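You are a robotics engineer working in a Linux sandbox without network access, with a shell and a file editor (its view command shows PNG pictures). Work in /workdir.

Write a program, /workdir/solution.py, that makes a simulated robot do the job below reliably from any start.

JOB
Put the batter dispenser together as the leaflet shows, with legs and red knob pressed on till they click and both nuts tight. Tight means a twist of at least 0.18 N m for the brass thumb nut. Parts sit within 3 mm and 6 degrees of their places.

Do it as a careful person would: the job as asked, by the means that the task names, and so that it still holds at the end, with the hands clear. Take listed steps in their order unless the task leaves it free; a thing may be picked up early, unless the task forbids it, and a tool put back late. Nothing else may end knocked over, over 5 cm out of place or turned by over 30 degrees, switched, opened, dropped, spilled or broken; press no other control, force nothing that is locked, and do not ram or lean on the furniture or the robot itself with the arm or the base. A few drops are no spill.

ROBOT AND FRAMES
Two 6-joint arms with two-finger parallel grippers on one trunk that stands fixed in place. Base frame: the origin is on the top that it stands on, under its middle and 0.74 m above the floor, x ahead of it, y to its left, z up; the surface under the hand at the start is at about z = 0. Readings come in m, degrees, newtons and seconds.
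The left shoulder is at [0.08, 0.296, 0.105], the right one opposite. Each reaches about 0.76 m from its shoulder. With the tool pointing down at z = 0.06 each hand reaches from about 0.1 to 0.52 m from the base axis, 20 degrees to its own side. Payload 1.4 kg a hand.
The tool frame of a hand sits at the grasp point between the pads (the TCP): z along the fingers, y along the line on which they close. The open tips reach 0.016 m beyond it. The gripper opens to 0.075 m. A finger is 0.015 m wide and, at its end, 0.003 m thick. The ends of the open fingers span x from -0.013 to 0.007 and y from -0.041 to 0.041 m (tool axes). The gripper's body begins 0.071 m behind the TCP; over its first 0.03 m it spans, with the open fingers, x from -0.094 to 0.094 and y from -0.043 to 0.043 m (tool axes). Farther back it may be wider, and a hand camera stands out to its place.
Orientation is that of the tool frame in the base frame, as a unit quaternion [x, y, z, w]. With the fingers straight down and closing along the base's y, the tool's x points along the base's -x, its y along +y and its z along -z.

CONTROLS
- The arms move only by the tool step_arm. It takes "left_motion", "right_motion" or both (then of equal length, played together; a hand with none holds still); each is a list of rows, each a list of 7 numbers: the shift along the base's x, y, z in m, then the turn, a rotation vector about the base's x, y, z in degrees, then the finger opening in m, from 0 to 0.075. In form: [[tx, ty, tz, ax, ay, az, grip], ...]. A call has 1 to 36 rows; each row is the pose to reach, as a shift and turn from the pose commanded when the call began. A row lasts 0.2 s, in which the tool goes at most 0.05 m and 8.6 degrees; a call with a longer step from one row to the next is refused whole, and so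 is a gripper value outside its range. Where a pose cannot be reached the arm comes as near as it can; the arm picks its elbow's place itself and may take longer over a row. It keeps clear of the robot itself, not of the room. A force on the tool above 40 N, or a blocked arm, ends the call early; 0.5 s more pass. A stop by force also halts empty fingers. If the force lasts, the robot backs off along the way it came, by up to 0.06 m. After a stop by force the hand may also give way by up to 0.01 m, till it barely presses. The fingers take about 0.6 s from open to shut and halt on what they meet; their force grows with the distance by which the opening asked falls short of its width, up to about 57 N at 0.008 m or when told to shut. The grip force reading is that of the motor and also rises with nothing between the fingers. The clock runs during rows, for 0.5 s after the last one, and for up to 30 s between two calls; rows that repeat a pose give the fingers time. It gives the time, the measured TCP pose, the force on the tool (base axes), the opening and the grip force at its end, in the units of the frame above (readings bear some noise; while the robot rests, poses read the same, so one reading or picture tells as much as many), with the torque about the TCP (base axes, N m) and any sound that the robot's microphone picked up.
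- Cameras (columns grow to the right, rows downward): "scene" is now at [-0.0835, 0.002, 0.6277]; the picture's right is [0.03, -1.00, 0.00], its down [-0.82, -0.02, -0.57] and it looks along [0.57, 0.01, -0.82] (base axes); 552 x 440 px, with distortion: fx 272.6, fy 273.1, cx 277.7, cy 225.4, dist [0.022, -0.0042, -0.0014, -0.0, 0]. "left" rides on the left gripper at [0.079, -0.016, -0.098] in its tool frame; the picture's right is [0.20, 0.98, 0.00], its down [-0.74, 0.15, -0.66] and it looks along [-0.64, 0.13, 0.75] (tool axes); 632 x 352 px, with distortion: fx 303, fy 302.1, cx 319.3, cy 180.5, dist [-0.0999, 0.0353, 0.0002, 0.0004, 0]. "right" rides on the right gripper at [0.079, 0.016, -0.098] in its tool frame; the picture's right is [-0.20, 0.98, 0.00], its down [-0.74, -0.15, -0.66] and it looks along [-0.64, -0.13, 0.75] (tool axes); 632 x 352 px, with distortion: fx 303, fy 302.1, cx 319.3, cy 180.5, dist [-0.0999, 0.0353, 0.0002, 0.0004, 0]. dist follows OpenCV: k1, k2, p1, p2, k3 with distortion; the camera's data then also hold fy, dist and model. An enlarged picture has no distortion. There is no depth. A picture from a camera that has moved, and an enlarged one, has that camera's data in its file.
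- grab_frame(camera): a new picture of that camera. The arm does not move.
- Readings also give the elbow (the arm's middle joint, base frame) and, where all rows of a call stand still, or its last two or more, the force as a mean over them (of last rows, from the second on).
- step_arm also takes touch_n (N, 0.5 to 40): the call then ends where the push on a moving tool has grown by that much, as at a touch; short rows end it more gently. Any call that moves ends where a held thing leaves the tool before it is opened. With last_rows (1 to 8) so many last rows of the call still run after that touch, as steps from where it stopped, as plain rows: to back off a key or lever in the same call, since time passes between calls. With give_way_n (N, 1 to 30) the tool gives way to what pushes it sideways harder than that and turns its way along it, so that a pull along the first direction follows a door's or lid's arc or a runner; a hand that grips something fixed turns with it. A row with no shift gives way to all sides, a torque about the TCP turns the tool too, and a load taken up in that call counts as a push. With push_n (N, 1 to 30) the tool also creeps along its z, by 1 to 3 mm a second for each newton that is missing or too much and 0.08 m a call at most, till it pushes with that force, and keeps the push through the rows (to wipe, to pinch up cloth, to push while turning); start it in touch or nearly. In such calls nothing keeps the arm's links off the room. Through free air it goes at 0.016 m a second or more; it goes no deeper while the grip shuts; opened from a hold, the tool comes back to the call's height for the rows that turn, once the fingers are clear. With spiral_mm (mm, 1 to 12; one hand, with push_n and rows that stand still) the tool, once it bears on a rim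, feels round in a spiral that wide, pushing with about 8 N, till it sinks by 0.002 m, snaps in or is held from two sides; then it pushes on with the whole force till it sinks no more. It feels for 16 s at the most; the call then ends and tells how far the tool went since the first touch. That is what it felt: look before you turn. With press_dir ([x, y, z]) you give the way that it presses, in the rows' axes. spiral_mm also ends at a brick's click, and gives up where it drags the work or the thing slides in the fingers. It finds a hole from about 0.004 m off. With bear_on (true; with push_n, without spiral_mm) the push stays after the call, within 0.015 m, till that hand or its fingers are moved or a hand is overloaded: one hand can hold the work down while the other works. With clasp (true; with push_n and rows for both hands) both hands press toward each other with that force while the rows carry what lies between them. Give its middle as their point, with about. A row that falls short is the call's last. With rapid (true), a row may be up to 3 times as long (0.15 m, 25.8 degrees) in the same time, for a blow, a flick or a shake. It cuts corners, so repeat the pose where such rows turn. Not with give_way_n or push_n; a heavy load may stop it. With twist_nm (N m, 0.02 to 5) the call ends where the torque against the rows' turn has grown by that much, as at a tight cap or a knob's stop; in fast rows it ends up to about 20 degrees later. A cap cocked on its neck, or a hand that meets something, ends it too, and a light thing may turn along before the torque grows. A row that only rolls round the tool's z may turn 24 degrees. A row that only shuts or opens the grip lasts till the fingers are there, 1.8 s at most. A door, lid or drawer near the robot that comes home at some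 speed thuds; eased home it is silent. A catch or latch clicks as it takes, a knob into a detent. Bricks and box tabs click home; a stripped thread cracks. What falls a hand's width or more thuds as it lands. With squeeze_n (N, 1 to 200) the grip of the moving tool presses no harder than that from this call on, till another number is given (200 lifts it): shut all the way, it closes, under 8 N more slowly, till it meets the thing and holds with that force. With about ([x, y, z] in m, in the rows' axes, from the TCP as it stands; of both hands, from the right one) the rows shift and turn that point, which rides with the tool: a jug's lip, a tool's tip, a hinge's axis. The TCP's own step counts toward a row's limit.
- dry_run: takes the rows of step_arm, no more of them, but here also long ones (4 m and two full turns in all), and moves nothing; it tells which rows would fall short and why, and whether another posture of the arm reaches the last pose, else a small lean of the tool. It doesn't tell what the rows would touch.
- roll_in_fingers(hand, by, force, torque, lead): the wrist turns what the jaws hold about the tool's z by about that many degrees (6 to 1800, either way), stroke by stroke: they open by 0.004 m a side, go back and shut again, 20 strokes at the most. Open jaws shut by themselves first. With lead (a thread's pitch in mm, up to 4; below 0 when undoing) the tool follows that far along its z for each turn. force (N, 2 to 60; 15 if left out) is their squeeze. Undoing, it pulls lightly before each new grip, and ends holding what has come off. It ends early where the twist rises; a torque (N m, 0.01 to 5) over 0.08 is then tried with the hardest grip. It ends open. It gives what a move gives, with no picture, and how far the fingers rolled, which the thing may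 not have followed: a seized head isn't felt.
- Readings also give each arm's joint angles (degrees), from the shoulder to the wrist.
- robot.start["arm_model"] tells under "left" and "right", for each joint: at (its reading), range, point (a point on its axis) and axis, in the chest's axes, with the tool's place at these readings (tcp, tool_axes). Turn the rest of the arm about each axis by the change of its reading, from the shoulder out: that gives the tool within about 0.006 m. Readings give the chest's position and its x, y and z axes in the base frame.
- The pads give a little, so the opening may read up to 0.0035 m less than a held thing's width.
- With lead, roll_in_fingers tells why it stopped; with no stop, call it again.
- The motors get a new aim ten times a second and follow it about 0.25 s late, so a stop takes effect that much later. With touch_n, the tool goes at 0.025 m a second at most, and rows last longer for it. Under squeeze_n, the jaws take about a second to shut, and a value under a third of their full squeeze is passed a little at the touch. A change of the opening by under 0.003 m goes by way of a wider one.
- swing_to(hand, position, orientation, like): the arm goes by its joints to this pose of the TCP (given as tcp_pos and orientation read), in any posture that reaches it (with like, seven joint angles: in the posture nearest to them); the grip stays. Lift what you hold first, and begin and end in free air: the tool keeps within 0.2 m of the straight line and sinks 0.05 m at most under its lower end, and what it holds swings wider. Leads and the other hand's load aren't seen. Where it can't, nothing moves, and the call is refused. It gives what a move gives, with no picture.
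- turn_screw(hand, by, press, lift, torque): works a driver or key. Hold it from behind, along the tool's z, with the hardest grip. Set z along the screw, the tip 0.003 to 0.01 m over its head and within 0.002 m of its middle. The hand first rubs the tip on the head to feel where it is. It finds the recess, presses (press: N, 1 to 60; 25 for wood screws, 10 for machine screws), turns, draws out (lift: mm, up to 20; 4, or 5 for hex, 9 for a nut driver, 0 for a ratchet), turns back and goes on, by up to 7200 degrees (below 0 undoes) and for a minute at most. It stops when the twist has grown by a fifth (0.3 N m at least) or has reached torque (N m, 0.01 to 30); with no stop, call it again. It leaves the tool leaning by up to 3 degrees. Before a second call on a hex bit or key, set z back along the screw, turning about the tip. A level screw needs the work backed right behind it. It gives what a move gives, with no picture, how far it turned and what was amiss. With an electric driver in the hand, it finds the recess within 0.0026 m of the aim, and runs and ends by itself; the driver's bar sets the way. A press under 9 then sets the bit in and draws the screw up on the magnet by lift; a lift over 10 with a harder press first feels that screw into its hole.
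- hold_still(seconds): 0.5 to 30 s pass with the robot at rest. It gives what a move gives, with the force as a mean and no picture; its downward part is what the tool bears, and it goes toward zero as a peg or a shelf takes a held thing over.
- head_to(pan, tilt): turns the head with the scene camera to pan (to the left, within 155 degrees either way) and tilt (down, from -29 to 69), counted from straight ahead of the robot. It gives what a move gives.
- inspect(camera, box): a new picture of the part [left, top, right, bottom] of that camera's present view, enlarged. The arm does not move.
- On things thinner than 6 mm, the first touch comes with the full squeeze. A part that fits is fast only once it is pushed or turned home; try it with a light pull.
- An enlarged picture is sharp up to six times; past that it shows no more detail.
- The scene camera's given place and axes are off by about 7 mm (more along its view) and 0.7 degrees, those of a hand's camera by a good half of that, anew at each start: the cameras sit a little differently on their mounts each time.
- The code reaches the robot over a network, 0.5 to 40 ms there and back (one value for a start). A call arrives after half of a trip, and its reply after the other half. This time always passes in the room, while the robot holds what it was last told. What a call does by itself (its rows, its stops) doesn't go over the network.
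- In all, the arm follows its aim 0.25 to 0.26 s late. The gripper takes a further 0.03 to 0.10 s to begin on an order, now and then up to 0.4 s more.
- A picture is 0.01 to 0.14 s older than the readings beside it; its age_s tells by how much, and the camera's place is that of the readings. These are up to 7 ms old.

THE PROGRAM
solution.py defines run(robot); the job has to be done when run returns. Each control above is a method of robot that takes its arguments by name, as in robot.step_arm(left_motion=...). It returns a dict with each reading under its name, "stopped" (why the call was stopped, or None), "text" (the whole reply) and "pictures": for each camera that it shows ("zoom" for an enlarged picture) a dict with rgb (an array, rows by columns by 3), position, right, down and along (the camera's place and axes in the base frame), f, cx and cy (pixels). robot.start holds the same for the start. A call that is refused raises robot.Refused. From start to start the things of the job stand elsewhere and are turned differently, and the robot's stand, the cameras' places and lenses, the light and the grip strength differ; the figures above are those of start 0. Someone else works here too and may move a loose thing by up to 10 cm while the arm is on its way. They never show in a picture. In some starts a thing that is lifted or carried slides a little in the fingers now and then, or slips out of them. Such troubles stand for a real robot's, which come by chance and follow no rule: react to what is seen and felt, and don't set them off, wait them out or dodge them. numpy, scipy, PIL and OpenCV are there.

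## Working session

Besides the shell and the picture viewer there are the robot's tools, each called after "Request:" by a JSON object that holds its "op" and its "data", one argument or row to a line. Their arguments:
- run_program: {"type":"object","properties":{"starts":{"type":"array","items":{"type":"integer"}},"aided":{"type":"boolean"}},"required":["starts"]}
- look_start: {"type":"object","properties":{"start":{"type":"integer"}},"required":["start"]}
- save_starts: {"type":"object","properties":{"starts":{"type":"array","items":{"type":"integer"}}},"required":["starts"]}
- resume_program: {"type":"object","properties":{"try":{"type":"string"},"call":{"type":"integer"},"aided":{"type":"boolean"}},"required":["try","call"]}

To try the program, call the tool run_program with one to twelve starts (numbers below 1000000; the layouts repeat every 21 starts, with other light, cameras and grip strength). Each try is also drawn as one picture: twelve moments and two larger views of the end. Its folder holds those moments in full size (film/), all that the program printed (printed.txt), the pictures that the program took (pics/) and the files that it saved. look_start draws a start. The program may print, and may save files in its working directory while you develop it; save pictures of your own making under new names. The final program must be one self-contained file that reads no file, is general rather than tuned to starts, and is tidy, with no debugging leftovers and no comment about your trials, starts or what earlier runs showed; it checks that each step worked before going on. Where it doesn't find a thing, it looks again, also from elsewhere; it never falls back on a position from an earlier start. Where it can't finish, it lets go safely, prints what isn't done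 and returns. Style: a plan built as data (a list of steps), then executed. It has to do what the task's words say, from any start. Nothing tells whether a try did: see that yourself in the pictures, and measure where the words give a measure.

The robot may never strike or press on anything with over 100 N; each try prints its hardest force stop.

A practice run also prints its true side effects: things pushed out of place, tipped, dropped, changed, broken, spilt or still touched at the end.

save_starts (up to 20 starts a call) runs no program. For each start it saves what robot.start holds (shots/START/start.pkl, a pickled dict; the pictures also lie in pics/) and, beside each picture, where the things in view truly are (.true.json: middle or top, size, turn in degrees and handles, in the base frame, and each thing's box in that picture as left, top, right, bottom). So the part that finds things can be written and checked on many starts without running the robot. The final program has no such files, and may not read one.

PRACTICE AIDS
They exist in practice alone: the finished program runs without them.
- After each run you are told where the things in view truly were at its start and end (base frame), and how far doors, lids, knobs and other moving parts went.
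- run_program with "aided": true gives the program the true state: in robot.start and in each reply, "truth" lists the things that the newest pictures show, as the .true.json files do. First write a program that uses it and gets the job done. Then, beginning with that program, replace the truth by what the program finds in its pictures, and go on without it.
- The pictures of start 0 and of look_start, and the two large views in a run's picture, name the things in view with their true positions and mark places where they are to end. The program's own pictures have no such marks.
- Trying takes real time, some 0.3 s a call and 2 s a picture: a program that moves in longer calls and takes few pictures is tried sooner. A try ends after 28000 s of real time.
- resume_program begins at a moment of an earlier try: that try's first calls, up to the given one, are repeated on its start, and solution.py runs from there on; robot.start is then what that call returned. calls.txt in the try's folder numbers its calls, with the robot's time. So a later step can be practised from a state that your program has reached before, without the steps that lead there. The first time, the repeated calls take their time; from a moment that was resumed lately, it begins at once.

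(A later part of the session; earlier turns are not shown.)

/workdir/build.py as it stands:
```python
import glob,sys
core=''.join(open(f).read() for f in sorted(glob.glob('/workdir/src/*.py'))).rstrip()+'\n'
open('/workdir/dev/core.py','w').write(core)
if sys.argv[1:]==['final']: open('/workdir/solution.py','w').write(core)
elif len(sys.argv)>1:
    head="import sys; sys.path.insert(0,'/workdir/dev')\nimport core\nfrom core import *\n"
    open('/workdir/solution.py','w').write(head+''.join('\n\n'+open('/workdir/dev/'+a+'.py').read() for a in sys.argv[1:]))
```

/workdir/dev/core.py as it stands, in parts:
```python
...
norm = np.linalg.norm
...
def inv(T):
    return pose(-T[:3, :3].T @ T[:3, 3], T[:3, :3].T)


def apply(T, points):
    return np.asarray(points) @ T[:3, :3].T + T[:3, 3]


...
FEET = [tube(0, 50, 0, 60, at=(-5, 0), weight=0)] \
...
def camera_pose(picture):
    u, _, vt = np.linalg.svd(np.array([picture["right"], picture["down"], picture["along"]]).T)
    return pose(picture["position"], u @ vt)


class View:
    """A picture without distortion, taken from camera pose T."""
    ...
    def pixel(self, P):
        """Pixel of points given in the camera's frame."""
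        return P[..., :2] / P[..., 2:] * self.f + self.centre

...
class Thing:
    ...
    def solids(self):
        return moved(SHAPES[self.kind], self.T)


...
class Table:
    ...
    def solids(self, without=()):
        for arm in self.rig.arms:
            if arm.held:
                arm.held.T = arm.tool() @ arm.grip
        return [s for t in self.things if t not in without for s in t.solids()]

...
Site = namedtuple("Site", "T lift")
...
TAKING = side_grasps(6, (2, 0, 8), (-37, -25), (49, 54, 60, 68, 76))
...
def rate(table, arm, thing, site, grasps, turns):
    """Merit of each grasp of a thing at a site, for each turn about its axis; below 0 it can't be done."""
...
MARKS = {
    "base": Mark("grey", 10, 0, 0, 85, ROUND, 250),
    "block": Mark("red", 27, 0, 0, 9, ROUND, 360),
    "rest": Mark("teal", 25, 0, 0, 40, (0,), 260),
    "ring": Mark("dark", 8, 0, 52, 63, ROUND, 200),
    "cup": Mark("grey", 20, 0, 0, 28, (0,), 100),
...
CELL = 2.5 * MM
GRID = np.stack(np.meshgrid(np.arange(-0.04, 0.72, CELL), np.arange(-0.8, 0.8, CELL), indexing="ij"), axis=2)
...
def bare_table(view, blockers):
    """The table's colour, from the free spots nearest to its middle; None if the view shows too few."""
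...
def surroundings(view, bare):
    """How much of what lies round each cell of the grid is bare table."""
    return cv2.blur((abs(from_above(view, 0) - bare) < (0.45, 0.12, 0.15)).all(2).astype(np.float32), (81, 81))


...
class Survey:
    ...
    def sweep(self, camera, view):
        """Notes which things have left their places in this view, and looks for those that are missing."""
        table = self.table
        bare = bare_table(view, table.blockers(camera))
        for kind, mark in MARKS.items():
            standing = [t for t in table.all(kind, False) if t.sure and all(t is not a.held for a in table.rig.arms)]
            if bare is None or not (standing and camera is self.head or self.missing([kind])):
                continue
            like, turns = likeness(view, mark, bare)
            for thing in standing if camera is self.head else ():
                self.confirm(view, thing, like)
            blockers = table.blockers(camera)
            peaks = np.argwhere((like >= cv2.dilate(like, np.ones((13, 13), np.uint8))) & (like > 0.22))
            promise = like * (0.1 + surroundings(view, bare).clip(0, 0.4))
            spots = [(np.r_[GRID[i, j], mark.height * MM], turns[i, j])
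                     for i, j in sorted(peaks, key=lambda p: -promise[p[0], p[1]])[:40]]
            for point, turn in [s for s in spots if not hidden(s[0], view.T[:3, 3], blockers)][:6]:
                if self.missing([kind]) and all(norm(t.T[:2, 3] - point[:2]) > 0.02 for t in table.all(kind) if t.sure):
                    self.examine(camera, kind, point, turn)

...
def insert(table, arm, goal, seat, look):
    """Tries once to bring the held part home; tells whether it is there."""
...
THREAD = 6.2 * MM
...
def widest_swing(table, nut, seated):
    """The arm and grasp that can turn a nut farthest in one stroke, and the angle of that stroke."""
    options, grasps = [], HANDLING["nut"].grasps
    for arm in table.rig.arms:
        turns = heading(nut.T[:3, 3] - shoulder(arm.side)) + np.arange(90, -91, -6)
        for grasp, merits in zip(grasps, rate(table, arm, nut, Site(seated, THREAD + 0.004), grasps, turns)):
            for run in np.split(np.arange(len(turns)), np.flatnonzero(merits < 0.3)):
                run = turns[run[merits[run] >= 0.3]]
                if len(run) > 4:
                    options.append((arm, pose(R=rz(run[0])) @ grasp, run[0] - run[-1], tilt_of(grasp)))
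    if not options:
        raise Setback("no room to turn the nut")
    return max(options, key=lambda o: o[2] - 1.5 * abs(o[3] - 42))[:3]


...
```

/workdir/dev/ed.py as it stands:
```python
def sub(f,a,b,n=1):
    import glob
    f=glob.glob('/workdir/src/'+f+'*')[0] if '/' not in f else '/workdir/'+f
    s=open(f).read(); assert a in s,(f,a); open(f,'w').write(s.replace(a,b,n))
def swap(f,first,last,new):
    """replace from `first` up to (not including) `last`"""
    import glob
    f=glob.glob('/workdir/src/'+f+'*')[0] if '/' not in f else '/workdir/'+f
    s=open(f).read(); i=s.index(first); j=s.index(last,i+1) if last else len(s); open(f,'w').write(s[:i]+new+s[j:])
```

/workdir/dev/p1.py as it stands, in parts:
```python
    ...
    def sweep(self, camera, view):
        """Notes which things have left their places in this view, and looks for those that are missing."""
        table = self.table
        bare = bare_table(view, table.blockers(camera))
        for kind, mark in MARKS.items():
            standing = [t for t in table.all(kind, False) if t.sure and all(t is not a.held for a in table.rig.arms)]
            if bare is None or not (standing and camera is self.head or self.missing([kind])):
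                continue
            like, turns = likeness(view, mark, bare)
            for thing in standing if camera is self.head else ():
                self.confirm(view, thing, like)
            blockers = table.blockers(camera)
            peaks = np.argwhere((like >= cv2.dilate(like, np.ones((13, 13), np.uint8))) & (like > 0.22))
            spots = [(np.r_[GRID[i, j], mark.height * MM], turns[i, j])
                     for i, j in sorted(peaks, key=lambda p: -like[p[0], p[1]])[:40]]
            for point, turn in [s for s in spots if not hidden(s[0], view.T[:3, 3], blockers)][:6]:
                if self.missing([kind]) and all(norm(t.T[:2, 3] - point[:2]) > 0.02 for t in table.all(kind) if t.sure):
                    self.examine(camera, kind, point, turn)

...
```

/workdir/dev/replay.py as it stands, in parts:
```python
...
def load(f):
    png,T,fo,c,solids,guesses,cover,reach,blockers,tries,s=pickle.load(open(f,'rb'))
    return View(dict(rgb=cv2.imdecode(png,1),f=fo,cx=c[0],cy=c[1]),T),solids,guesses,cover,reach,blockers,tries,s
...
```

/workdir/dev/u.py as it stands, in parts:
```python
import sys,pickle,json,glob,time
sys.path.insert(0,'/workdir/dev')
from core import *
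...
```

View /workdir/v/a.png

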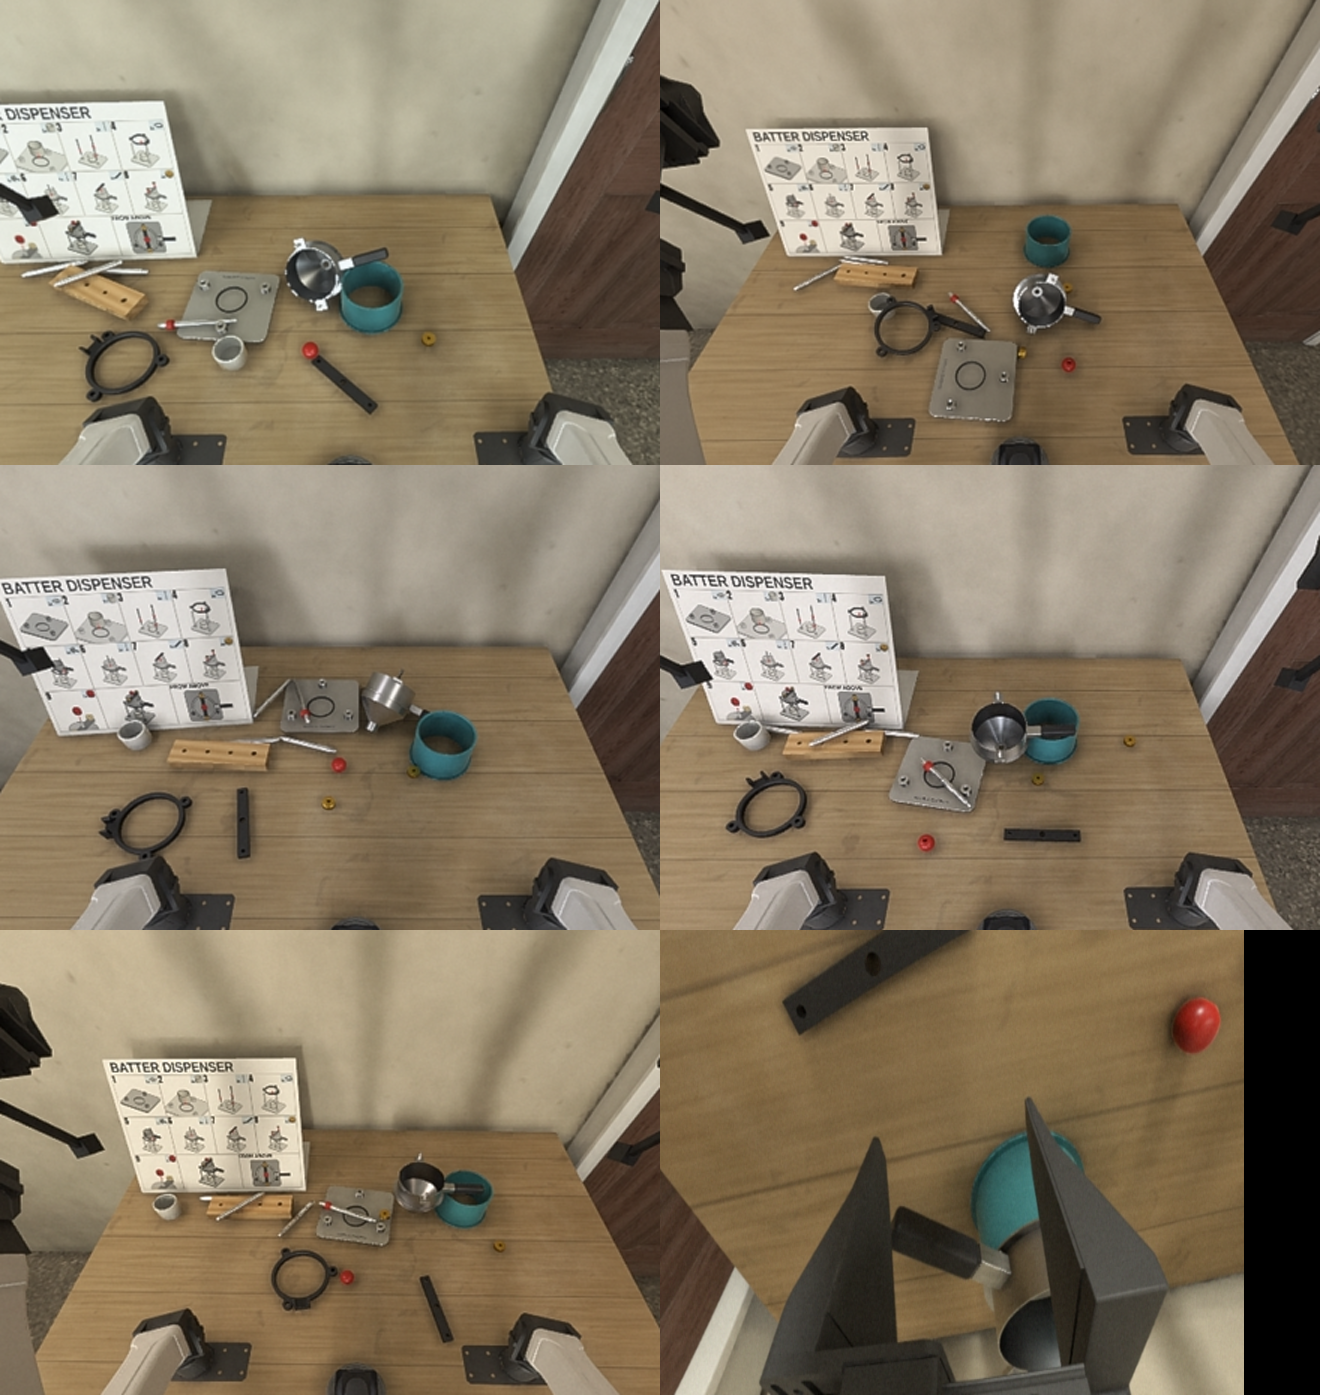

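```bash
cd /workdir; grep -a -h -B8 "skip" runs/033_start{65,70,73}/log.txt | grep -a -v "mv \|reply head" | cut -c1-250
```

```text
[54 76s]    see 029 right base 0.65 571 (-2.5 -0.2 1.2 -0.1 -0.0 -0.1)
[56 78s]    see 030 right base 0.68 545 (-1.8 0.1 2.1 -0.1 0.2 0.1)
[58 84s]    see 031 scene base 0.71 650 (0.3 0.0 0.5 -0.0 0.2 0.0)
[64 89s] HOLD knob 1.10 left 34 [10, 260] (288 114 0)
[68 95s]    see 032 left 1solids 0.69 95 (2.3 0.2 -1.6 -0.0 0.0 0.0)
[70 100s]    see 033 left 1solids 0.05 124 (0.1 -0.7 0.5 0.0 -0.0 0.0)
[70 100s] MISS knob
[70 100s] SETBACK the knob is not where it was
[70 100s] skip knob the knob is not where it was
--
[55 77s]    see 030 right base 0.72 439 (2.8 -1.4 0.4 -0.0 0.1 -0.5)
[57 79s]    see 031 right base 0.68 528 (-2.2 0.9 2.0 -0.1 -0.1 -0.1)
[59 84s]    see 032 scene base 0.74 591 (-1.2 -0.2 2.6 -0.1 0.2 -0.0)
[64 88s] HOLD knob 1.03 left 45 [20, 60] (318 122 0)
[68 95s]    see 033 left 1solids 0.76 103 (4.2 -0.5 -1.6 0.0 0.0 -0.0)
[70 99s]    see 034 left 1solids 0.17 114 (4.5 -1.0 10.0 0.0 -0.0 0.0)
[70 99s] MISS knob
[70 99s] SETBACK the knob is not where it was
[70 99s] skip knob the knob is not where it was
--
[93 137s]    see 042 left 1solids 0.62 176 (3.5 0.4 0.8 0.1 -0.0 -0.0)
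[96 140s]    see 043 left 1solids 0.70 216 (1.1 1.0 0.7 -0.1 0.2 -0.0)
[99 143s]    see 044 left 1solids 0.66 222 (0.1 0.3 0.2 -0.2 -0.1 -0.0)
[102 148s] picked  F(0.4 -0.2 -2.0) M(-0.03 0.00 0.01) a-r(2.7 -1.3 2.6) w24.4 off (-0.3 0.0 -0.1 -0.0 -0.1 0.0)
[104 153s] DROPPED nut (328 47 158) 6
[105 157s] HOLD bar 0.64 left 40 [0, 0] (226 210 0)
[106 162s]    reply step_arm None {'left hand out of reach, approached as far as the arm can': "row 18 (row 18: the arm would meet the robot's body; short by 0.004 m and 1.0 degrees)"}
[106 162s] SETBACK left hand out of reach, approached as far as the arm can
[106 162s] skip bar left hand out of reach, approached as far as the arm can
--
[112 167s]    reply step_arm None {'heard': 'thud'}
[113 170s] DROPPED nut (313 -309 142) 7
[114 173s] HOLD bar 0.28 right 49 [0, 0] (176 -163 0)
[117 177s]    see 046 scene 1solids 0.59 60 (-0.0 -1.0 -1.1 0.0 0.0 -0.0)
[118 177s]    see 047 right grp4 0.72 411 (-2.8 0.4 -1.0 -0.2 0.6 -0.2)
[120 181s]    see 048 right grp4 0.72 504 (0.3 -0.3 -0.1 0.1 0.1 -0.3)
[122 185s]    reply step_arm None {'right hand out of reach, approached as far as the arm can': "row 3 (row 3: the arm would meet the robot's body; short by 0.004 m and 0.0 degrees)"}
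[122 185s] SETBACK right hand out of reach, approached as far as the arm can
[122 185s] skip bar right hand out of reach, approached as far as the arm can
```

```bash
cd /workdir; python3 -c "
import cv2,numpy as np
a=[cv2.imread(f'runs/{r}/ov/002.jpg') for r in ('033_start63','032_start42')]
cv2.imwrite('v/a.png',np.hstack([cv2.resize(x,None,fx=1.3,fy=1.3,interpolation=cv2.INTER_CUBIC) for x in a]))"
```

```text
(no output)
```

View /workdir/v/a.png

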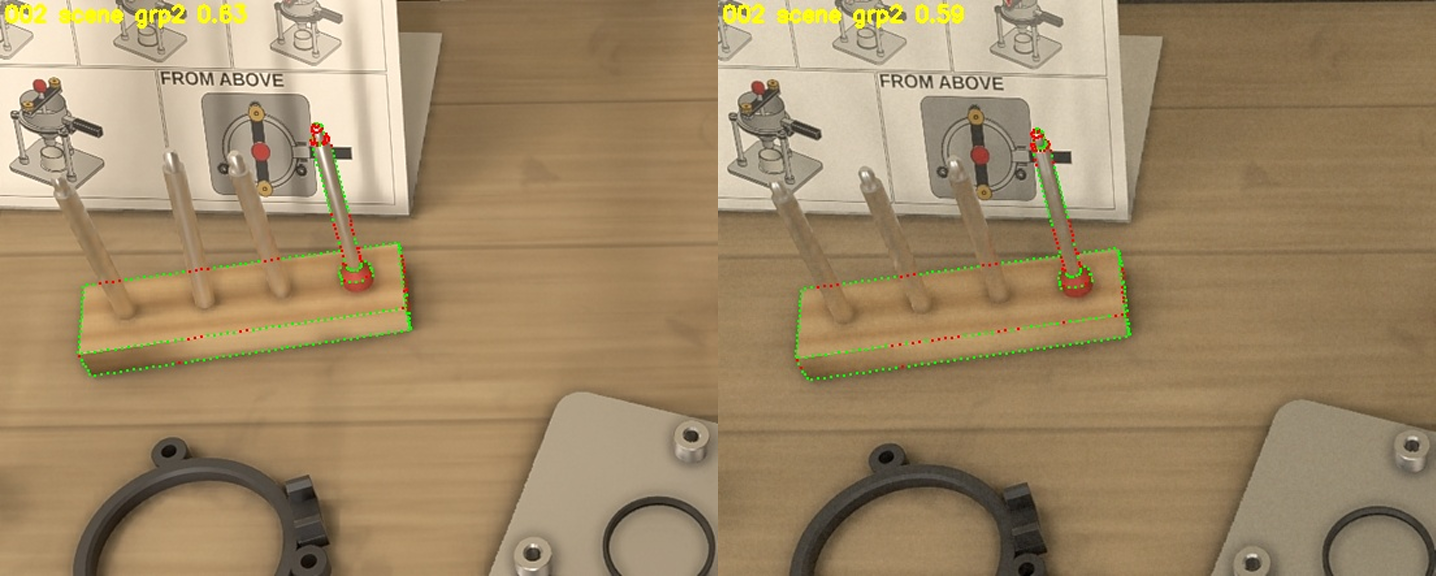

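```bash
cd /workdir; export OMP_NUM_THREADS=1; cat > /tmp/a.py <<'E'
import sys,os,re; sys.path.insert(0,'/workdir/dev')
from u import *
lo=[];hl=[]
for d in sorted(glob.glob('runs/03[12]_start*')):
    job=pickle.load(open(d+'/s0.pkl','rb'))[0]; tb=job.table
    for f in sorted(glob.glob(d+'/pics/*zoom.json'))[:400]:
        j=json.load(open(f))
        if j['f']>310: continue
        n=int(os.path.basename(f).split('_')[0])
        head=norm(np.array(j['position'])-[-.08,0,.63])<.1
        if head and n>64: continue
        j['rgb']=cv2.imread(f.replace('.json','.png'))[...,::-1]; v=View(j,camera_pose(j))
        bare=bare_table(v,tb.solids()+FEET)
        if bare is None: continue
        sh=surroundings(v,bare)
        for t in tb.things:
            if t.kind not in MARKS: continue
            c=apply(inv(v.T),t.T[:3,3]); uv=v.pixel(c)
            if c[2]<0 or (uv<15).any() or (uv>v.size-15).any(): continue
            i,k=np.round((t.T[:2,3]-GRID[0,0])/CELL).astype(int)
            (lo if head else hl).append((round(float(sh[i,k]),2),d[-2:],n,t.kind))
print(len(lo),sorted(lo)[:25]); print(len(hl),sorted(hl)[:25])
E
python3 /tmp/a.py
```

```text
509 [(0.29, '20', 7, 'base'), (0.29, '20', 29, 'base'), (0.29, '20', 44, 'base'), (0.29, '20', 52, 'base'), (0.29, '20', 57, 'base'), (0.3, '19', 7, 'base'), (0.3, '19', 22, 'base'), (0.3, '20', 25, 'base'), (0.3, '20', 40, 'base'), (0.3, '25', 7, 'base'), (0.3, '25', 22, 'base'), (0.3, '62', 7, 'base'), (0.3, '62', 29, 'base'), (0.3, '62', 52, 'base'), (0.31, '20', 47, 'base'), (0.31, '44', 7, 'base'), (0.31, '44', 22, 'base'), (0.32, '14', 7, 'base'), (0.32, '14', 22, 'base'), (0.32, '47', 7, 'base'), (0.32, '58', 7, 'base'), (0.32, '58', 22, 'base'), (0.32, '62', 35, 'base'), (0.32, '62', 41, 'base'), (0.33, '11', 7, 'base')]
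2658 [(0.0, '12', 387, 'cup'), (0.0, '12', 391, 'cup'), (0.0, '12', 397, 'cup'), (0.0, '12', 406, 'cup'), (0.0, '17', 357, 'block'), (0.0, '17', 441, 'block'), (0.0, '17', 447, 'block'), (0.0, '30', 455, 'rest'), (0.0, '30', 459, 'rest'), (0.0, '30', 475, 'bar'), (0.0, '30', 480, 'bar'), (0.0, '42', 449, 'block'), (0.0, '46', 475, 'rest'), (0.0, '46', 488, 'rest'), (0.01, '17', 368, 'block'), (0.01, '25', 456, 'rest'), (0.01, '25', 461, 'rest'), (0.01, '25', 468, 'rest'), (0.01, '30', 466, 'bar'), (0.01, '30', 480, 'rest'), (0.01, '46', 483, 'rest'), (0.02, '10', 291, 'nut'), (0.02, '15', 482, 'block'), (0.02, '15', 482, 'knob'), (0.02, '17', 454, 'block')]
```

```bash
cd /workdir/dev; python3 - <<'E'
from ed import *
sub('70','''            peaks = np.argwhere((like >= cv2.dilate(like, np.ones((13, 13), np.uint8))) & (like > 0.22))
            promise = like * (0.1 + surroundings(view, bare).clip(0, 0.4))
''','''            likely = (like > 0.22) & (surroundings(view, bare) > 0.15)
            peaks = np.argwhere(likely & (like >= cv2.dilate(like, np.ones((13, 13), np.uint8))))
''')
sub('70','-promise[p[0], p[1]]','-like[p[0], p[1]]')
E
cd ..; python3 build.py hook full; python3 tools/names.py | tail -2; export OMP_NUM_THREADS=1; (python3 dev/plansim.py 0 1 2 3 4 5 6 7 8 9 > /tmp/o1 2>&1 & python3 dev/plansim.py 10 11 12 14 15 16 17 18 19 20 > /tmp/o2 2>&1; wait); cat /tmp/o1 /tmp/o2 | cut -c1-250
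```

```text
unused methods []
long lines [] lines 2150
0 ok bar:r34 >  24s
1 ok kno:r-24 >  21s
2 ok fun:r34 >  17s
3 ok bar:l45 > barX HO:l60(1.0) nut:r-12(0.2) >  51s
4 ok fun:r49 >  16s
5 ok   17s
6 ok bar:r20 >  19s
7 ok nut:l49(0.5) swl42  19s
8 ok   16s
9 ok fun:r60 > bar:r45(0.5)  20s
10 FAIL13 nut:r12 > bar:r12 > ["out of the left arm's reach"] 26s
11 ok   13s
12 ok   20s
14 ok   21s
15 ok fun:r54 >  15s
16 ok bar:r40(0.5)  14s
17 ok fun:r40 >  14s
18 ok   14s
19 ok fun:r45 > bar:r45 > bar:r49(0.5)  24s
20 ok   18s
```

```bash
cd /workdir/dev; python3 - <<'E'
from ed import *
sub('80','''        for grasp, merits in zip(grasps, rate(table, arm, nut, Site(seated, THREAD + 0.004), grasps, turns)):''',
'''        ratings = [rate(table, arm, nut, Site(T, 0.004), grasps, turns) for T in (nut.T, seated)]
        for grasp, merits in zip(grasps, np.min(ratings, axis=0)):''')
E
cd ..; python3 build.py hook full; export OMP_NUM_THREADS=1; (python3 dev/plansim.py 10 7 > /tmp/o1 2>&1 & python3 dev/plansim.py 4 9 > /tmp/o2 2>&1; wait); cat /tmp/o1 /tmp/o2 | cut -c1-250
```

```text
10 ok nut:r12 > bar:r12 >  17s
7 ok nut:l49(0.5) swl42  19s
4 ok fun:r49 >  15s
9 ok fun:r60 > bar:r45(0.5)  22s
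```

Request:
{"op": "run_program", "data": {
  "starts": [63,45,46,61,62,72,73,74,75,77,78,80],
  "aided": true
}}

```text
start 63: the program ran to its end; ended at 400 s after 255 calls; force stops 0; side effects: none; picture: runs/034_start63/film.png
truly, at the start (base frame, m): dispenser base middle [0.255, -0.029, 0.012], turned -108.0 degrees; drip cup middle [0.282, 0.394, 0.018], turned 159.0 degrees; carrier ring middle [0.257, 0.241, 0.014], turned -72.0 degrees; batter funnel middle [0.52, -0.265, 0.07], turned -127.0 degrees; valve plunger middle [0.435, 0.16, 0.078], turned -81.0 degrees; guide bar middle [0.354, -0.339, 0.005], turned -79.0 degrees; dispenser leg middle [0.412, 0.302, 0.075], turned -81.0 degrees; dispenser leg middle [0.424, 0.25, 0.075], turned -81.0 degrees; dispenser leg middle [0.427, 0.207, 0.075], turned -81.0 degrees; brass thumb nut middle [0.086, -0.142, 0.007], turned 37.0 degrees; brass thumb nut middle [0.274, -0.259, 0.007], turned 61.0 degrees; red plunger knob middle [0.426, -0.09, 0.013], turned 143.0 degrees; drying block middle [0.423, 0.231, 0.011], turned -81.0 degrees; funnel rest middle [0.547, -0.229, 0.038], turned -117.0 degrees; dispenser leaflet middle [0.614, 0.341, 0.133], turned -93.0 degrees
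truly, at the end (base frame, m): dispenser base middle [0.252, -0.024, 0.012], turned -111.0 degrees; drip cup middle [0.242, -0.021, 0.028], turned 78.0 degrees; carrier ring middle [0.257, 0.241, 0.014], turned -72.0 degrees; batter funnel middle [0.52, -0.265, 0.07], turned -127.0 degrees; valve plunger middle [0.435, 0.16, 0.078], turned -80.0 degrees; guide bar middle [0.354, -0.339, 0.005], turned -79.0 degrees; dispenser leg middle [0.308, -0.045, 0.077], turned -101.0 degrees; dispenser leg middle [0.431, 0.22, 0.028], turned 38.0 degrees; dispenser leg middle [0.426, 0.207, 0.075], turned -80.0 degrees; brass thumb nut middle [0.086, -0.142, 0.007], turned 37.0 degrees; brass thumb nut middle [0.274, -0.259, 0.007], turned 61.0 degrees; red plunger knob middle [0.426, -0.09, 0.013], turned 143.0 degrees
4 the leg is not seen in the hand
4 the leg is not seen in the hand
4 the leg is not seen in the hand
4 the leg is not seen in the hand
4 the leg is not seen in the hand
4 the leg is not seen in the hand
FAILED 4

start 45: the program ran to its end; ended at 1595 s after 967 calls; force stops 0; side effects: none; picture: runs/034_start45/film.png
truly, at the start (base frame, m): dispenser base middle [0.417, -0.23, 0.012], turned -166.0 degrees; drip cup middle [0.35, 0.188, 0.018], turned 168.0 degrees; carrier ring middle [0.195, -0.032, 0.014], turned -104.0 degrees; batter funnel middle [0.434, -0.483, 0.07], turned -113.0 degrees; valve plunger middle [0.436, -0.029, 0.078], turned -95.0 degrees; guide bar middle [0.181, -0.27, 0.005], turned 44.0 degrees; dispenser leg middle [0.449, 0.115, 0.075], turned -95.0 degrees; dispenser leg middle [0.445, 0.067, 0.075], turned -95.0 degrees; dispenser leg middle [0.441, 0.019, 0.075], turned -95.0 degrees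; brass thumb nut middle [0.155, -0.498, 0.007], turned -57.0 degrees; red plunger knob middle [0.282, -0.652, 0.013], turned -77.0 degrees; funnel rest middle [0.452, -0.442, 0.038], turned -103.0 degrees; drying block middle [0.443, 0.043, 0.011], turned -95.0 degrees; dispenser leaflet middle [0.631, 0.136, 0.133], turned -90.0 degrees
truly, at the end (base frame, m): dispenser base middle [0.417, -0.23, 0.012], turned -166.0 degrees; drip cup middle [0.416, -0.22, 0.028], turned 71.0 degrees; carrier ring middle [0.416, -0.229, 0.144], turned -167.0 degrees; batter funnel middle [0.371, -0.231, 0.137], turned -166.0 degrees; valve plunger middle [0.414, -0.22, 0.146], turned -87.0 degrees; guide bar middle [0.413, -0.22, 0.187], turned 104.0 degrees; dispenser leg middle [0.469, -0.176, 0.077], turned -106.0 degrees; dispenser leg middle [0.431, -0.288, 0.077], turned -126.0 degrees; dispenser leg middle [0.346, -0.206, 0.077], turned -116.0 degrees; brass thumb nut middle [0.429, -0.279, 0.199], turned 55.0 degrees
12 can't find the nut
12 can't find the nut
12 can't find the nut
12 can't find the nut
12 can't find the nut
12 can't find the nut
FAILED 12

start 46: the program ran to its end; ended at 1556 s after 887 calls; force stops 0; side effects: none; picture: runs/034_start46/film.png
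truly, at the start (base frame, m): dispenser base middle [0.261, 0.156, 0.012], turned 83.0 degrees; drip cup middle [0.395, 0.565, 0.018], turned -6.0 degrees; carrier ring middle [0.259, 0.409, 0.014], turned 125.0 degrees; batter funnel middle [0.511, -0.198, 0.07], turned -95.0 degrees; valve plunger middle [0.449, 0.19, 0.078], turned -93.0 degrees; guide bar middle [0.486, 0.084, 0.005], turned -1.0 degrees; dispenser leg middle [0.457, 0.334, 0.075], turned -93.0 degrees; dispenser leg middle [0.454, 0.286, 0.075], turned -93.0 degrees; dispenser leg middle [0.452, 0.238, 0.075], turned -93.0 degrees; brass thumb nut middle [0.342, -0.361, 0.007], turned 160.0 degrees; brass thumb nut middle [0.363, -0.208, 0.007], turned -167.0 degrees; red plunger knob middle [0.287, -0.206, 0.013], turned -169.0 degrees; funnel rest middle [0.515, -0.154, 0.038], turned -85.0 degrees; drying block middle [0.453, 0.262, 0.011], turned -93.0 degrees; dispenser leaflet middle [0.626, 0.458, 0.133], turned -89.0 degrees
truly, at the end (base frame, m): dispenser base middle [0.261, 0.155, 0.012], turned 83.0 degrees; drip cup middle [0.272, 0.154, 0.028], turned -84.0 degrees; carrier ring middle [0.262, 0.156, 0.144], turned 82.0 degrees; batter funnel middle [0.276, 0.198, 0.137], turned 82.0 degrees; valve plunger middle [0.27, 0.154, 0.146], turned -64.0 degrees; guide bar middle [0.27, 0.154, 0.187], turned -8.0 degrees; dispenser leg middle [0.292, 0.087, 0.077], turned -48.0 degrees; dispenser leg middle [0.308, 0.213, 0.077], turned -17.0 degrees; dispenser leg middle [0.201, 0.163, 0.077], turned -48.0 degrees; brass thumb nut middle [0.331, 0.145, 0.199], turned 157.0 degrees; brass thumb nut middle [0.21, 0.163, 0.199], turned 170.0 degrees; red plunger knob middle [0.27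, 0.154, 0.223], turned -137.0 degrees
6 the ring is not where it was
DONE

start 61: the program ran to its end; ended at 1692 s after 950 calls; force stops 0; side effects: none; picture: runs/034_start61/film.png
truly, at the start (base frame, m): dispenser base middle [0.388, 0.137, 0.012], turned 177.0 degrees; drip cup middle [0.228, 0.366, 0.018], turned -147.0 degrees; carrier ring middle [0.143, 0.141, 0.014], turned 90.0 degrees; batter funnel middle [0.455, -0.188, 0.07], turned -74.0 degrees; valve plunger middle [0.424, 0.326, 0.078], turned -80.0 degrees; guide bar middle [0.546, 0.128, 0.005], turned 73.0 degrees; dispenser leg middle [0.4, 0.468, 0.075], turned -80.0 degrees; dispenser leg middle [0.408, 0.421, 0.075], turned -80.0 degrees; dispenser leg middle [0.416, 0.373, 0.075], turned -80.0 degrees; brass thumb nut middle [0.053, -0.116, 0.007], turned 167.0 degrees; brass thumb nut middle [0.189, -0.129, 0.007], turned -117.0 degrees; red plunger knob middle [0.117, -0.149, 0.013], turned 161.0 degrees; funnel rest middle [0.442, -0.146, 0.038], turned -64.0 degrees; drying block middle [0.412, 0.397, 0.011], turned -80.0 degrees; dispenser leaflet middle [0.616, 0.446, 0.133], turned -92.0 degrees
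truly, at the end (base frame, m): dispenser base middle [0.388, 0.137, 0.012], turned 177.0 degrees; drip cup middle [0.39, 0.147, 0.028], turned 141.0 degrees; carrier ring middle [0.387, 0.138, 0.144], turned 177.0 degrees; batter funnel middle [0.344, 0.149, 0.137], turned 178.0 degrees; valve plunger middle [0.388, 0.148, 0.146], turned -81.0 degrees; guide bar middle [0.388, 0.148, 0.187], turned 88.0 degrees; dispenser leg middle [0.453, 0.174, 0.077], turned -82.0 degrees; dispenser leg middle [0.386, 0.077, 0.077], turned -112.0 degrees; dispenser leg middle [0.327, 0.179, 0.077], turned -132.0 degrees; brass thumb nut middle [0.386, 0.087, 0.199], turned -89.0 degrees; brass thumb nut middle [0.39, 0.209, 0.199], turned -32.0 degrees; red plunger knob middle [0.388, 0.148, 0.223], turned -101.0 degrees
DONE

start 62: the program ran to its end; ended at 1663 s after 952 calls; force stops 0; side effects: none; picture: runs/034_start62/film.png
truly, at the start (base frame, m): dispenser base middle [0.298, 0.247, 0.012], turned -86.0 degrees; drip cup middle [0.23, 0.627, 0.018], turned -133.0 degrees; carrier ring middle [0.067, 0.452, 0.014], turned 77.0 degrees; batter funnel middle [0.44, -0.009, 0.07], turned -119.0 degrees; valve plunger middle [0.427, 0.479, 0.078], turned -65.0 degrees; guide bar middle [0.18, 0.035, 0.005], turned -80.0 degrees; dispenser leg middle [0.366, 0.61, 0.075], turned -65.0 degrees; dispenser leg middle [0.387, 0.566, 0.075], turned -65.0 degrees; dispenser leg middle [0.407, 0.523, 0.075], turned -65.0 degrees; brass thumb nut middle [0.085, -0.106, 0.007], turned 97.0 degrees; brass thumb nut middle [0.241, -0.075, 0.007], turned -40.0 degrees; red plunger knob middle [0.16, -0.145, 0.013], turned 18.0 degrees; drying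 block middle [0.397, 0.544, 0.011], turned -65.0 degrees; funnel rest middle [0.462, 0.029, 0.038], turned -109.0 degrees; dispenser leaflet middle [0.579, 0.55, 0.133], turned -90.0 degrees
truly, at the end (base frame, m): dispenser base middle [0.298, 0.247, 0.012], turned -86.0 degrees; drip cup middle [0.288, 0.246, 0.028], turned 152.0 degrees; carrier ring middle [0.297, 0.246, 0.144], turned -86.0 degrees; batter funnel middle [0.291, 0.203, 0.137], turned -86.0 degrees; valve plunger middle [0.289, 0.247, 0.146], turned -81.0 degrees; guide bar middle [0.289, 0.247, 0.187], turned 3.0 degrees; dispenser leg middle [0.358, 0.252, 0.077], turned -115.0 degrees; dispenser leg middle [0.263, 0.181, 0.077], turned -136.0 degrees; dispenser leg middle [0.254, 0.307, 0.077], turned -75.0 degrees; brass thumb nut middle [0.227, 0.244, 0.199], turned -26.0 degrees; brass thumb nut middle [0.349, 0.251, 0.199], turned 23.0 degrees; red plunger knob middle [0.289, 0.247, 0.223], turned 130.0 degrees
DONE

start 72: the program ran to its end; ended at 1526 s after 858 calls; force stops 0; side effects: none; picture: runs/034_start72/film.png
truly, at the start (base frame, m): dispenser base middle [0.196, -0.023, 0.012], turned 95.0 degrees; drip cup middle [0.233, 0.399, 0.018], turned 50.0 degrees; carrier ring middle [0.223, 0.232, 0.014], turned 68.0 degrees; batter funnel middle [0.549, -0.277, 0.07], turned -127.0 degrees; valve plunger middle [0.473, 0.153, 0.078], turned -82.0 degrees; guide bar middle [0.33, -0.254, 0.005], turned -74.0 degrees; dispenser leg middle [0.453, 0.296, 0.075], turned -82.0 degrees; dispenser leg middle [0.459, 0.248, 0.075], turned -82.0 degrees; dispenser leg middle [0.466, 0.2, 0.075], turned -82.0 degrees; brass thumb nut middle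 [0.346, -0.079, 0.007], turned -3.0 degrees; red plunger knob middle [0.326, 0.028, 0.013], turned 38.0 degrees; drying block middle [0.463, 0.224, 0.011], turned -82.0 degrees; funnel rest middle [0.576, -0.242, 0.038], turned -117.0 degrees; dispenser leaflet middle [0.623, 0.29, 0.133], turned -88.0 degrees
truly, at the end (base frame, m): dispenser base middle [0.196, -0.023, 0.012], turned 95.0 degrees; drip cup middle [0.205, -0.022, 0.028], turned -74.0 degrees; carrier ring middle [0.197, -0.022, 0.144], turned 95.0 degrees; batter funnel middle [0.202, 0.023, 0.137], turned 96.0 degrees; valve plunger middle [0.206, -0.022, 0.146], turned -96.0 degrees; guide bar middle [0.206, -0.021, 0.187], turned 6.0 degrees; dispenser leg middle [0.242, -0.083, 0.077], turned -133.0 degrees; dispenser leg middle [0.136, -0.029, 0.077], turned -163.0 degrees; dispenser leg middle [0.229, 0.044, 0.077], turned -164.0 degrees; brass thumb nut middle [0.146, -0.027, 0.199], turned 0.0 degrees; brass thumb nut middle [0.267, -0.015, 0.199], turned 14.0 degrees; red plunger knob middle [0.206, -0.022, 0.223], turned 82.0 degrees
DONE

start 73: the program ran to its end; ended at 1600 s after 915 calls; force stops 0; side effects: none; picture: runs/034_start73/film.png
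truly, at the start (base frame, m): dispenser base middle [0.409, 0.003, 0.012], turned -98.0 degrees; drip cup middle [0.306, 0.415, 0.018], turned -106.0 degrees; carrier ring middle [0.187, 0.146, 0.014], turned 159.0 degrees; batter funnel middle [0.428, -0.29, 0.07], turned -118.0 degrees; valve plunger middle [0.426, 0.191, 0.078], turned -89.0 degrees; guide bar middle [0.169, -0.161, 0.005], turned 13.0 degrees; dispenser leg middle [0.423, 0.335, 0.075], turned -89.0 degrees; dispenser leg middle [0.424, 0.287, 0.075], turned -89.0 degrees; dispenser leg middle [0.425, 0.239, 0.075], turned -89.0 degrees; brass thumb nut middle [0.242, -0.361, 0.007], turned -72.0 degrees; brass thumb nut middle [0.354, -0.131, 0.007], turned -127.0 degrees; red plunger knob middle [0.269, -0.013, 0.013], turned -102.0 degrees; funnel rest middle [0.449, -0.252, 0.038], turned -105.0 degrees; drying block middle [0.425, 0.263, 0.011], turned -89.0 degrees; dispenser leaflet middle [0.577, 0.349, 0.133], turned -88.0 degrees
truly, at the end (base frame, m): dispenser base middle [0.409, 0.004, 0.012], turned -98.0 degrees; drip cup middle [0.399, 0.004, 0.028], turned -165.0 degrees; carrier ring middle [0.408, 0.002, 0.144], turned -99.0 degrees; batter funnel middle [0.393, -0.041, 0.137], turned -98.0 degrees; valve plunger middle [0.399, 0.004, 0.146], turned -110.0 degrees; guide bar middle [0.399, 0.003, 0.187], turned 172.0 degrees; dispenser leg middle [0.468, -0.005, 0.077], turned -69.0 degrees; dispenser leg middle [0.361, -0.053, 0.077], turned -78.0 degrees; dispenser leg middle [0.379, 0.072, 0.077], turned -118.0 degrees; brass thumb nut middle [0.459, -0.005, 0.199], turned 17.0 degrees; brass thumb nut middle [0.338, 0.012, 0.199], turned 163.0 degrees; red plunger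 knob middle [0.399, 0.004, 0.223], turned -58.0 degrees
DONE

start 74: the program ran to its end; ended at 1550 s after 875 calls; force stops 0; side effects: none; picture: runs/034_start74/film.png
truly, at the start (base frame, m): dispenser base middle [0.369, 0.0, 0.012], turned 4.0 degrees; drip cup middle [0.29, 0.368, 0.018], turned 42.0 degrees; carrier ring middle [0.223, 0.183, 0.014], turned 8.0 degrees; batter funnel middle [0.555, -0.276, 0.07], turned -97.0 degrees; valve plunger middle [0.448, 0.19, 0.078], turned -96.0 degrees; guide bar middle [0.431, -0.225, 0.005], turned -98.0 degrees; dispenser leg middle [0.465, 0.333, 0.075], turned -96.0 degrees; dispenser leg middle [0.459, 0.285, 0.075], turned -96.0 degrees; dispenser leg middle [0.454, 0.238, 0.075], turned -96.0 degrees; brass thumb nut middle [0.232, -0.234, 0.007], turned 107.0 degrees; red plunger knob middle [0.317, -0.281, 0.013], turned -118.0 degrees; drying block middle [0.457, 0.262, 0.011], turned -96.0 degrees; funnel rest middle [0.56, -0.232, 0.038], turned -87.0 degrees; dispenser leaflet middle [0.622, 0.338, 0.133], turned -91.0 degrees
truly, at the end (base frame, m): dispenser base middle [0.369, 0.0, 0.012], turned 4.0 degrees; drip cup middle [0.369, -0.01, 0.028], turned -24.0 degrees; carrier ring middle [0.369, -0.001, 0.144], turned 4.0 degrees; batter funnel middle [0.412, -0.006, 0.137], turned 4.0 degrees; valve plunger middle [0.368, -0.009, 0.146], turned -68.0 degrees; guide bar middle [0.367, -0.009, 0.187], turned -87.0 degrees; dispenser leg middle [0.435, -0.035, 0.077], turned -118.0 degrees; dispenser leg middle [0.308, -0.044, 0.077], turned -98.0 degrees; dispenser leg middle [0.365, 0.06, 0.077], turned -85.0 degrees; brass thumb nut middle [0.371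, -0.07, 0.199], turned 135.0 degrees; brass thumb nut middle [0.364, 0.052, 0.199], turned -165.0 degrees; red plunger knob middle [0.368, -0.01, 0.223], turned -103.0 degrees
10 stopped in row 1 (right hand): the held thing left the tool; the comma
DONE

start 75: the simulator could not run this start; take another

start 77: the program ran to its end; ended at 1506 s after 872 calls; force stops 0; side effects: none; picture: runs/034_start77/film.png
truly, at the start (base frame, m): dispenser base middle [0.27, 0.109, 0.012], turned -1.0 degrees; carrier ring middle [0.3, 0.321, 0.014], turned -18.0 degrees; batter funnel middle [0.453, -0.216, 0.07], turned -99.0 degrees; valve plunger middle [0.471, 0.261, 0.078], turned -79.0 degrees; guide bar middle [0.287, -0.177, 0.005], turned -44.0 degrees; dispenser leg middle [0.445, 0.403, 0.075], turned -79.0 degrees; dispenser leg middle [0.454, 0.356, 0.075], turned -79.0 degrees; dispenser leg middle [0.462, 0.309, 0.075], turned -79.0 degrees; brass thumb nut middle [0.142, -0.12, 0.007], turned 76.0 degrees; brass thumb nut middle [0.367, -0.027, 0.007], turned 10.0 degrees; red plunger knob middle [0.474, 0.073, 0.013], turned -11.0 degrees; funnel rest middle [0.459, -0.172, 0.038], turned -89.0 degrees; drying block middle [0.458, 0.332, 0.011], turned -79.0 degrees; dispenser leaflet middle [0.632, 0.382, 0.133], turned -90.0 degrees
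truly, at the end (base frame, m): dispenser base middle [0.27, 0.109, 0.012], turned -1.0 degrees; drip cup middle [0.271, 0.098, 0.028], turned -92.0 degrees; carrier ring middle [0.272, 0.108, 0.144], turned -1.0 degrees; batter funnel middle [0.316, 0.099, 0.137], turned -2.0 degrees; valve plunger middle [0.271, 0.101, 0.146], turned -83.0 degrees; guide bar middle [0.271, 0.1, 0.187], turned 88.0 degrees; dispenser leg middle [0.206, 0.071, 0.077], turned -72.0 degrees; dispenser leg middle [0.272, 0.169, 0.077], turned -130.0 degrees; brass thumb nut middle [0.273, 0.161, 0.199], turned 110.0 degrees; brass thumb nut middle [0.269, 0.039, 0.199], turned -6.0 degrees; red plunger knob middle [0.271, 0.101, 0.223], turned -53.0 degrees
6 the ring is not where it was
DONE

start 78: the program ran to its end; ended at 1570 s after 894 calls; force stops 0; side effects: none; picture: runs/034_start78/film.png
truly, at the start (base frame, m): dispenser base middle [0.376, -0.112, 0.012], turned 125.0 degrees; drip cup middle [0.214, 0.354, 0.018], turned 165.0 degrees; carrier ring middle [0.25, 0.156, 0.014], turned 102.0 degrees; batter funnel middle [0.497, -0.409, 0.07], turned -130.0 degrees; valve plunger middle [0.409, 0.141, 0.078], turned -116.0 degrees; guide bar middle [0.276, -0.361, 0.005], turned 172.0 degrees; dispenser leg middle [0.472, 0.271, 0.075], turned -116.0 degrees; dispenser leg middle [0.451, 0.228, 0.075], turned -116.0 degrees; dispenser leg middle [0.43, 0.185, 0.075], turned -116.0 degrees; brass thumb nut middle [0.197, -0.269, 0.007], turned 166.0 degrees; red plunger knob middle [0.551, -0.179, 0.013], turned -107.0 degrees; drying block middle [0.441, 0.206, 0.011], turned -116.0 degrees; funnel rest middle [0.525, -0.375, 0.038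], turned -120.0 degrees; dispenser leaflet middle [0.629, 0.2, 0.133], turned -90.0 degrees
truly, at the end (base frame, m): dispenser base middle [0.376, -0.112, 0.012], turned 125.0 degrees; drip cup middle [0.384, -0.107, 0.028], turned 40.0 degrees; carrier ring middle [0.376, -0.111, 0.144], turned 125.0 degrees; batter funnel middle [0.358, -0.071, 0.137], turned 126.0 degrees; valve plunger middle [0.384, -0.107, 0.146], turned -111.0 degrees; guide bar middle [0.384, -0.107, 0.187], turned -144.0 degrees; dispenser leg middle [0.445, -0.141, 0.077], turned -104.0 degrees; dispenser leg middle [0.327, -0.147, 0.077], turned -125.0 degrees; dispenser leg middle [0.372, -0.038, 0.077], turned -75.0 degrees; brass thumb nut middle [0.335, -0.143, 0.199], turned -104.0 degrees; brass thumb nut middle [0.434, -0.072, 0.199], turned -152.0 degrees; red plunger knob middle [0.384, -0.107, 0.223], turned -121.0 degrees
DONE

start 80: the program ran to its end; ended at 1576 s after 881 calls; force stops 0; side effects: none; picture: runs/034_start80/film.png
truly, at the start (base frame, m): dispenser base middle [0.282, -0.149, 0.012], turned 154.0 degrees; drip cup middle [0.362, 0.112, 0.018], turned 13.0 degrees; carrier ring middle [0.185, 0.087, 0.014], turned -23.0 degrees; batter funnel middle [0.515, -0.481, 0.07], turned -76.0 degrees; valve plunger middle [0.442, 0.037, 0.078], turned -90.0 degrees; guide bar middle [0.325, -0.391, 0.005], turned -11.0 degrees; dispenser leg middle [0.443, 0.181, 0.075], turned -90.0 degrees; dispenser leg middle [0.442, 0.133, 0.075], turned -90.0 degrees; dispenser leg middle [0.442, 0.085, 0.075], turned -90.0 degrees; brass thumb nut middle [0.26, -0.495, 0.007], turned 68.0 degrees; red plunger knob middle [0.271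, -0.655, 0.013], turned 80.0 degrees; funnel rest middle [0.504, -0.438, 0.038], turned -66.0 degrees; drying block middle [0.442, 0.109, 0.011], turned -90.0 degrees; dispenser leaflet middle [0.605, 0.046, 0.133], turned -92.0 degrees
truly, at the end (base frame, m): dispenser base middle [0.282, -0.149, 0.012], turned 154.0 degrees; drip cup middle [0.287, -0.14, 0.028], turned -73.0 degrees; carrier ring middle [0.281, -0.148, 0.144], turned 154.0 degrees; batter funnel middle [0.246, -0.121, 0.137], turned 154.0 degrees; valve plunger middle [0.287, -0.14, 0.146], turned -68.0 degrees; guide bar middle [0.286, -0.141, 0.187], turned 64.0 degrees; dispenser leg middle [0.256, -0.203, 0.077], turned -116.0 degrees; dispenser leg middle [0.356, -0.141, 0.077], turned -115.0 degrees; dispenser leg middle [0.242, -0.086, 0.077], turned -27.0 degrees; brass thumb nut middle [0.26, -0.196, 0.199], turned -137.0 degrees; brass thumb nut middle [0.313, -0.086, 0.199], turned 79.0 degrees; red plunger knob middle [0.287, -0.14, 0.223], turned -125.0 degrees
DONE
```

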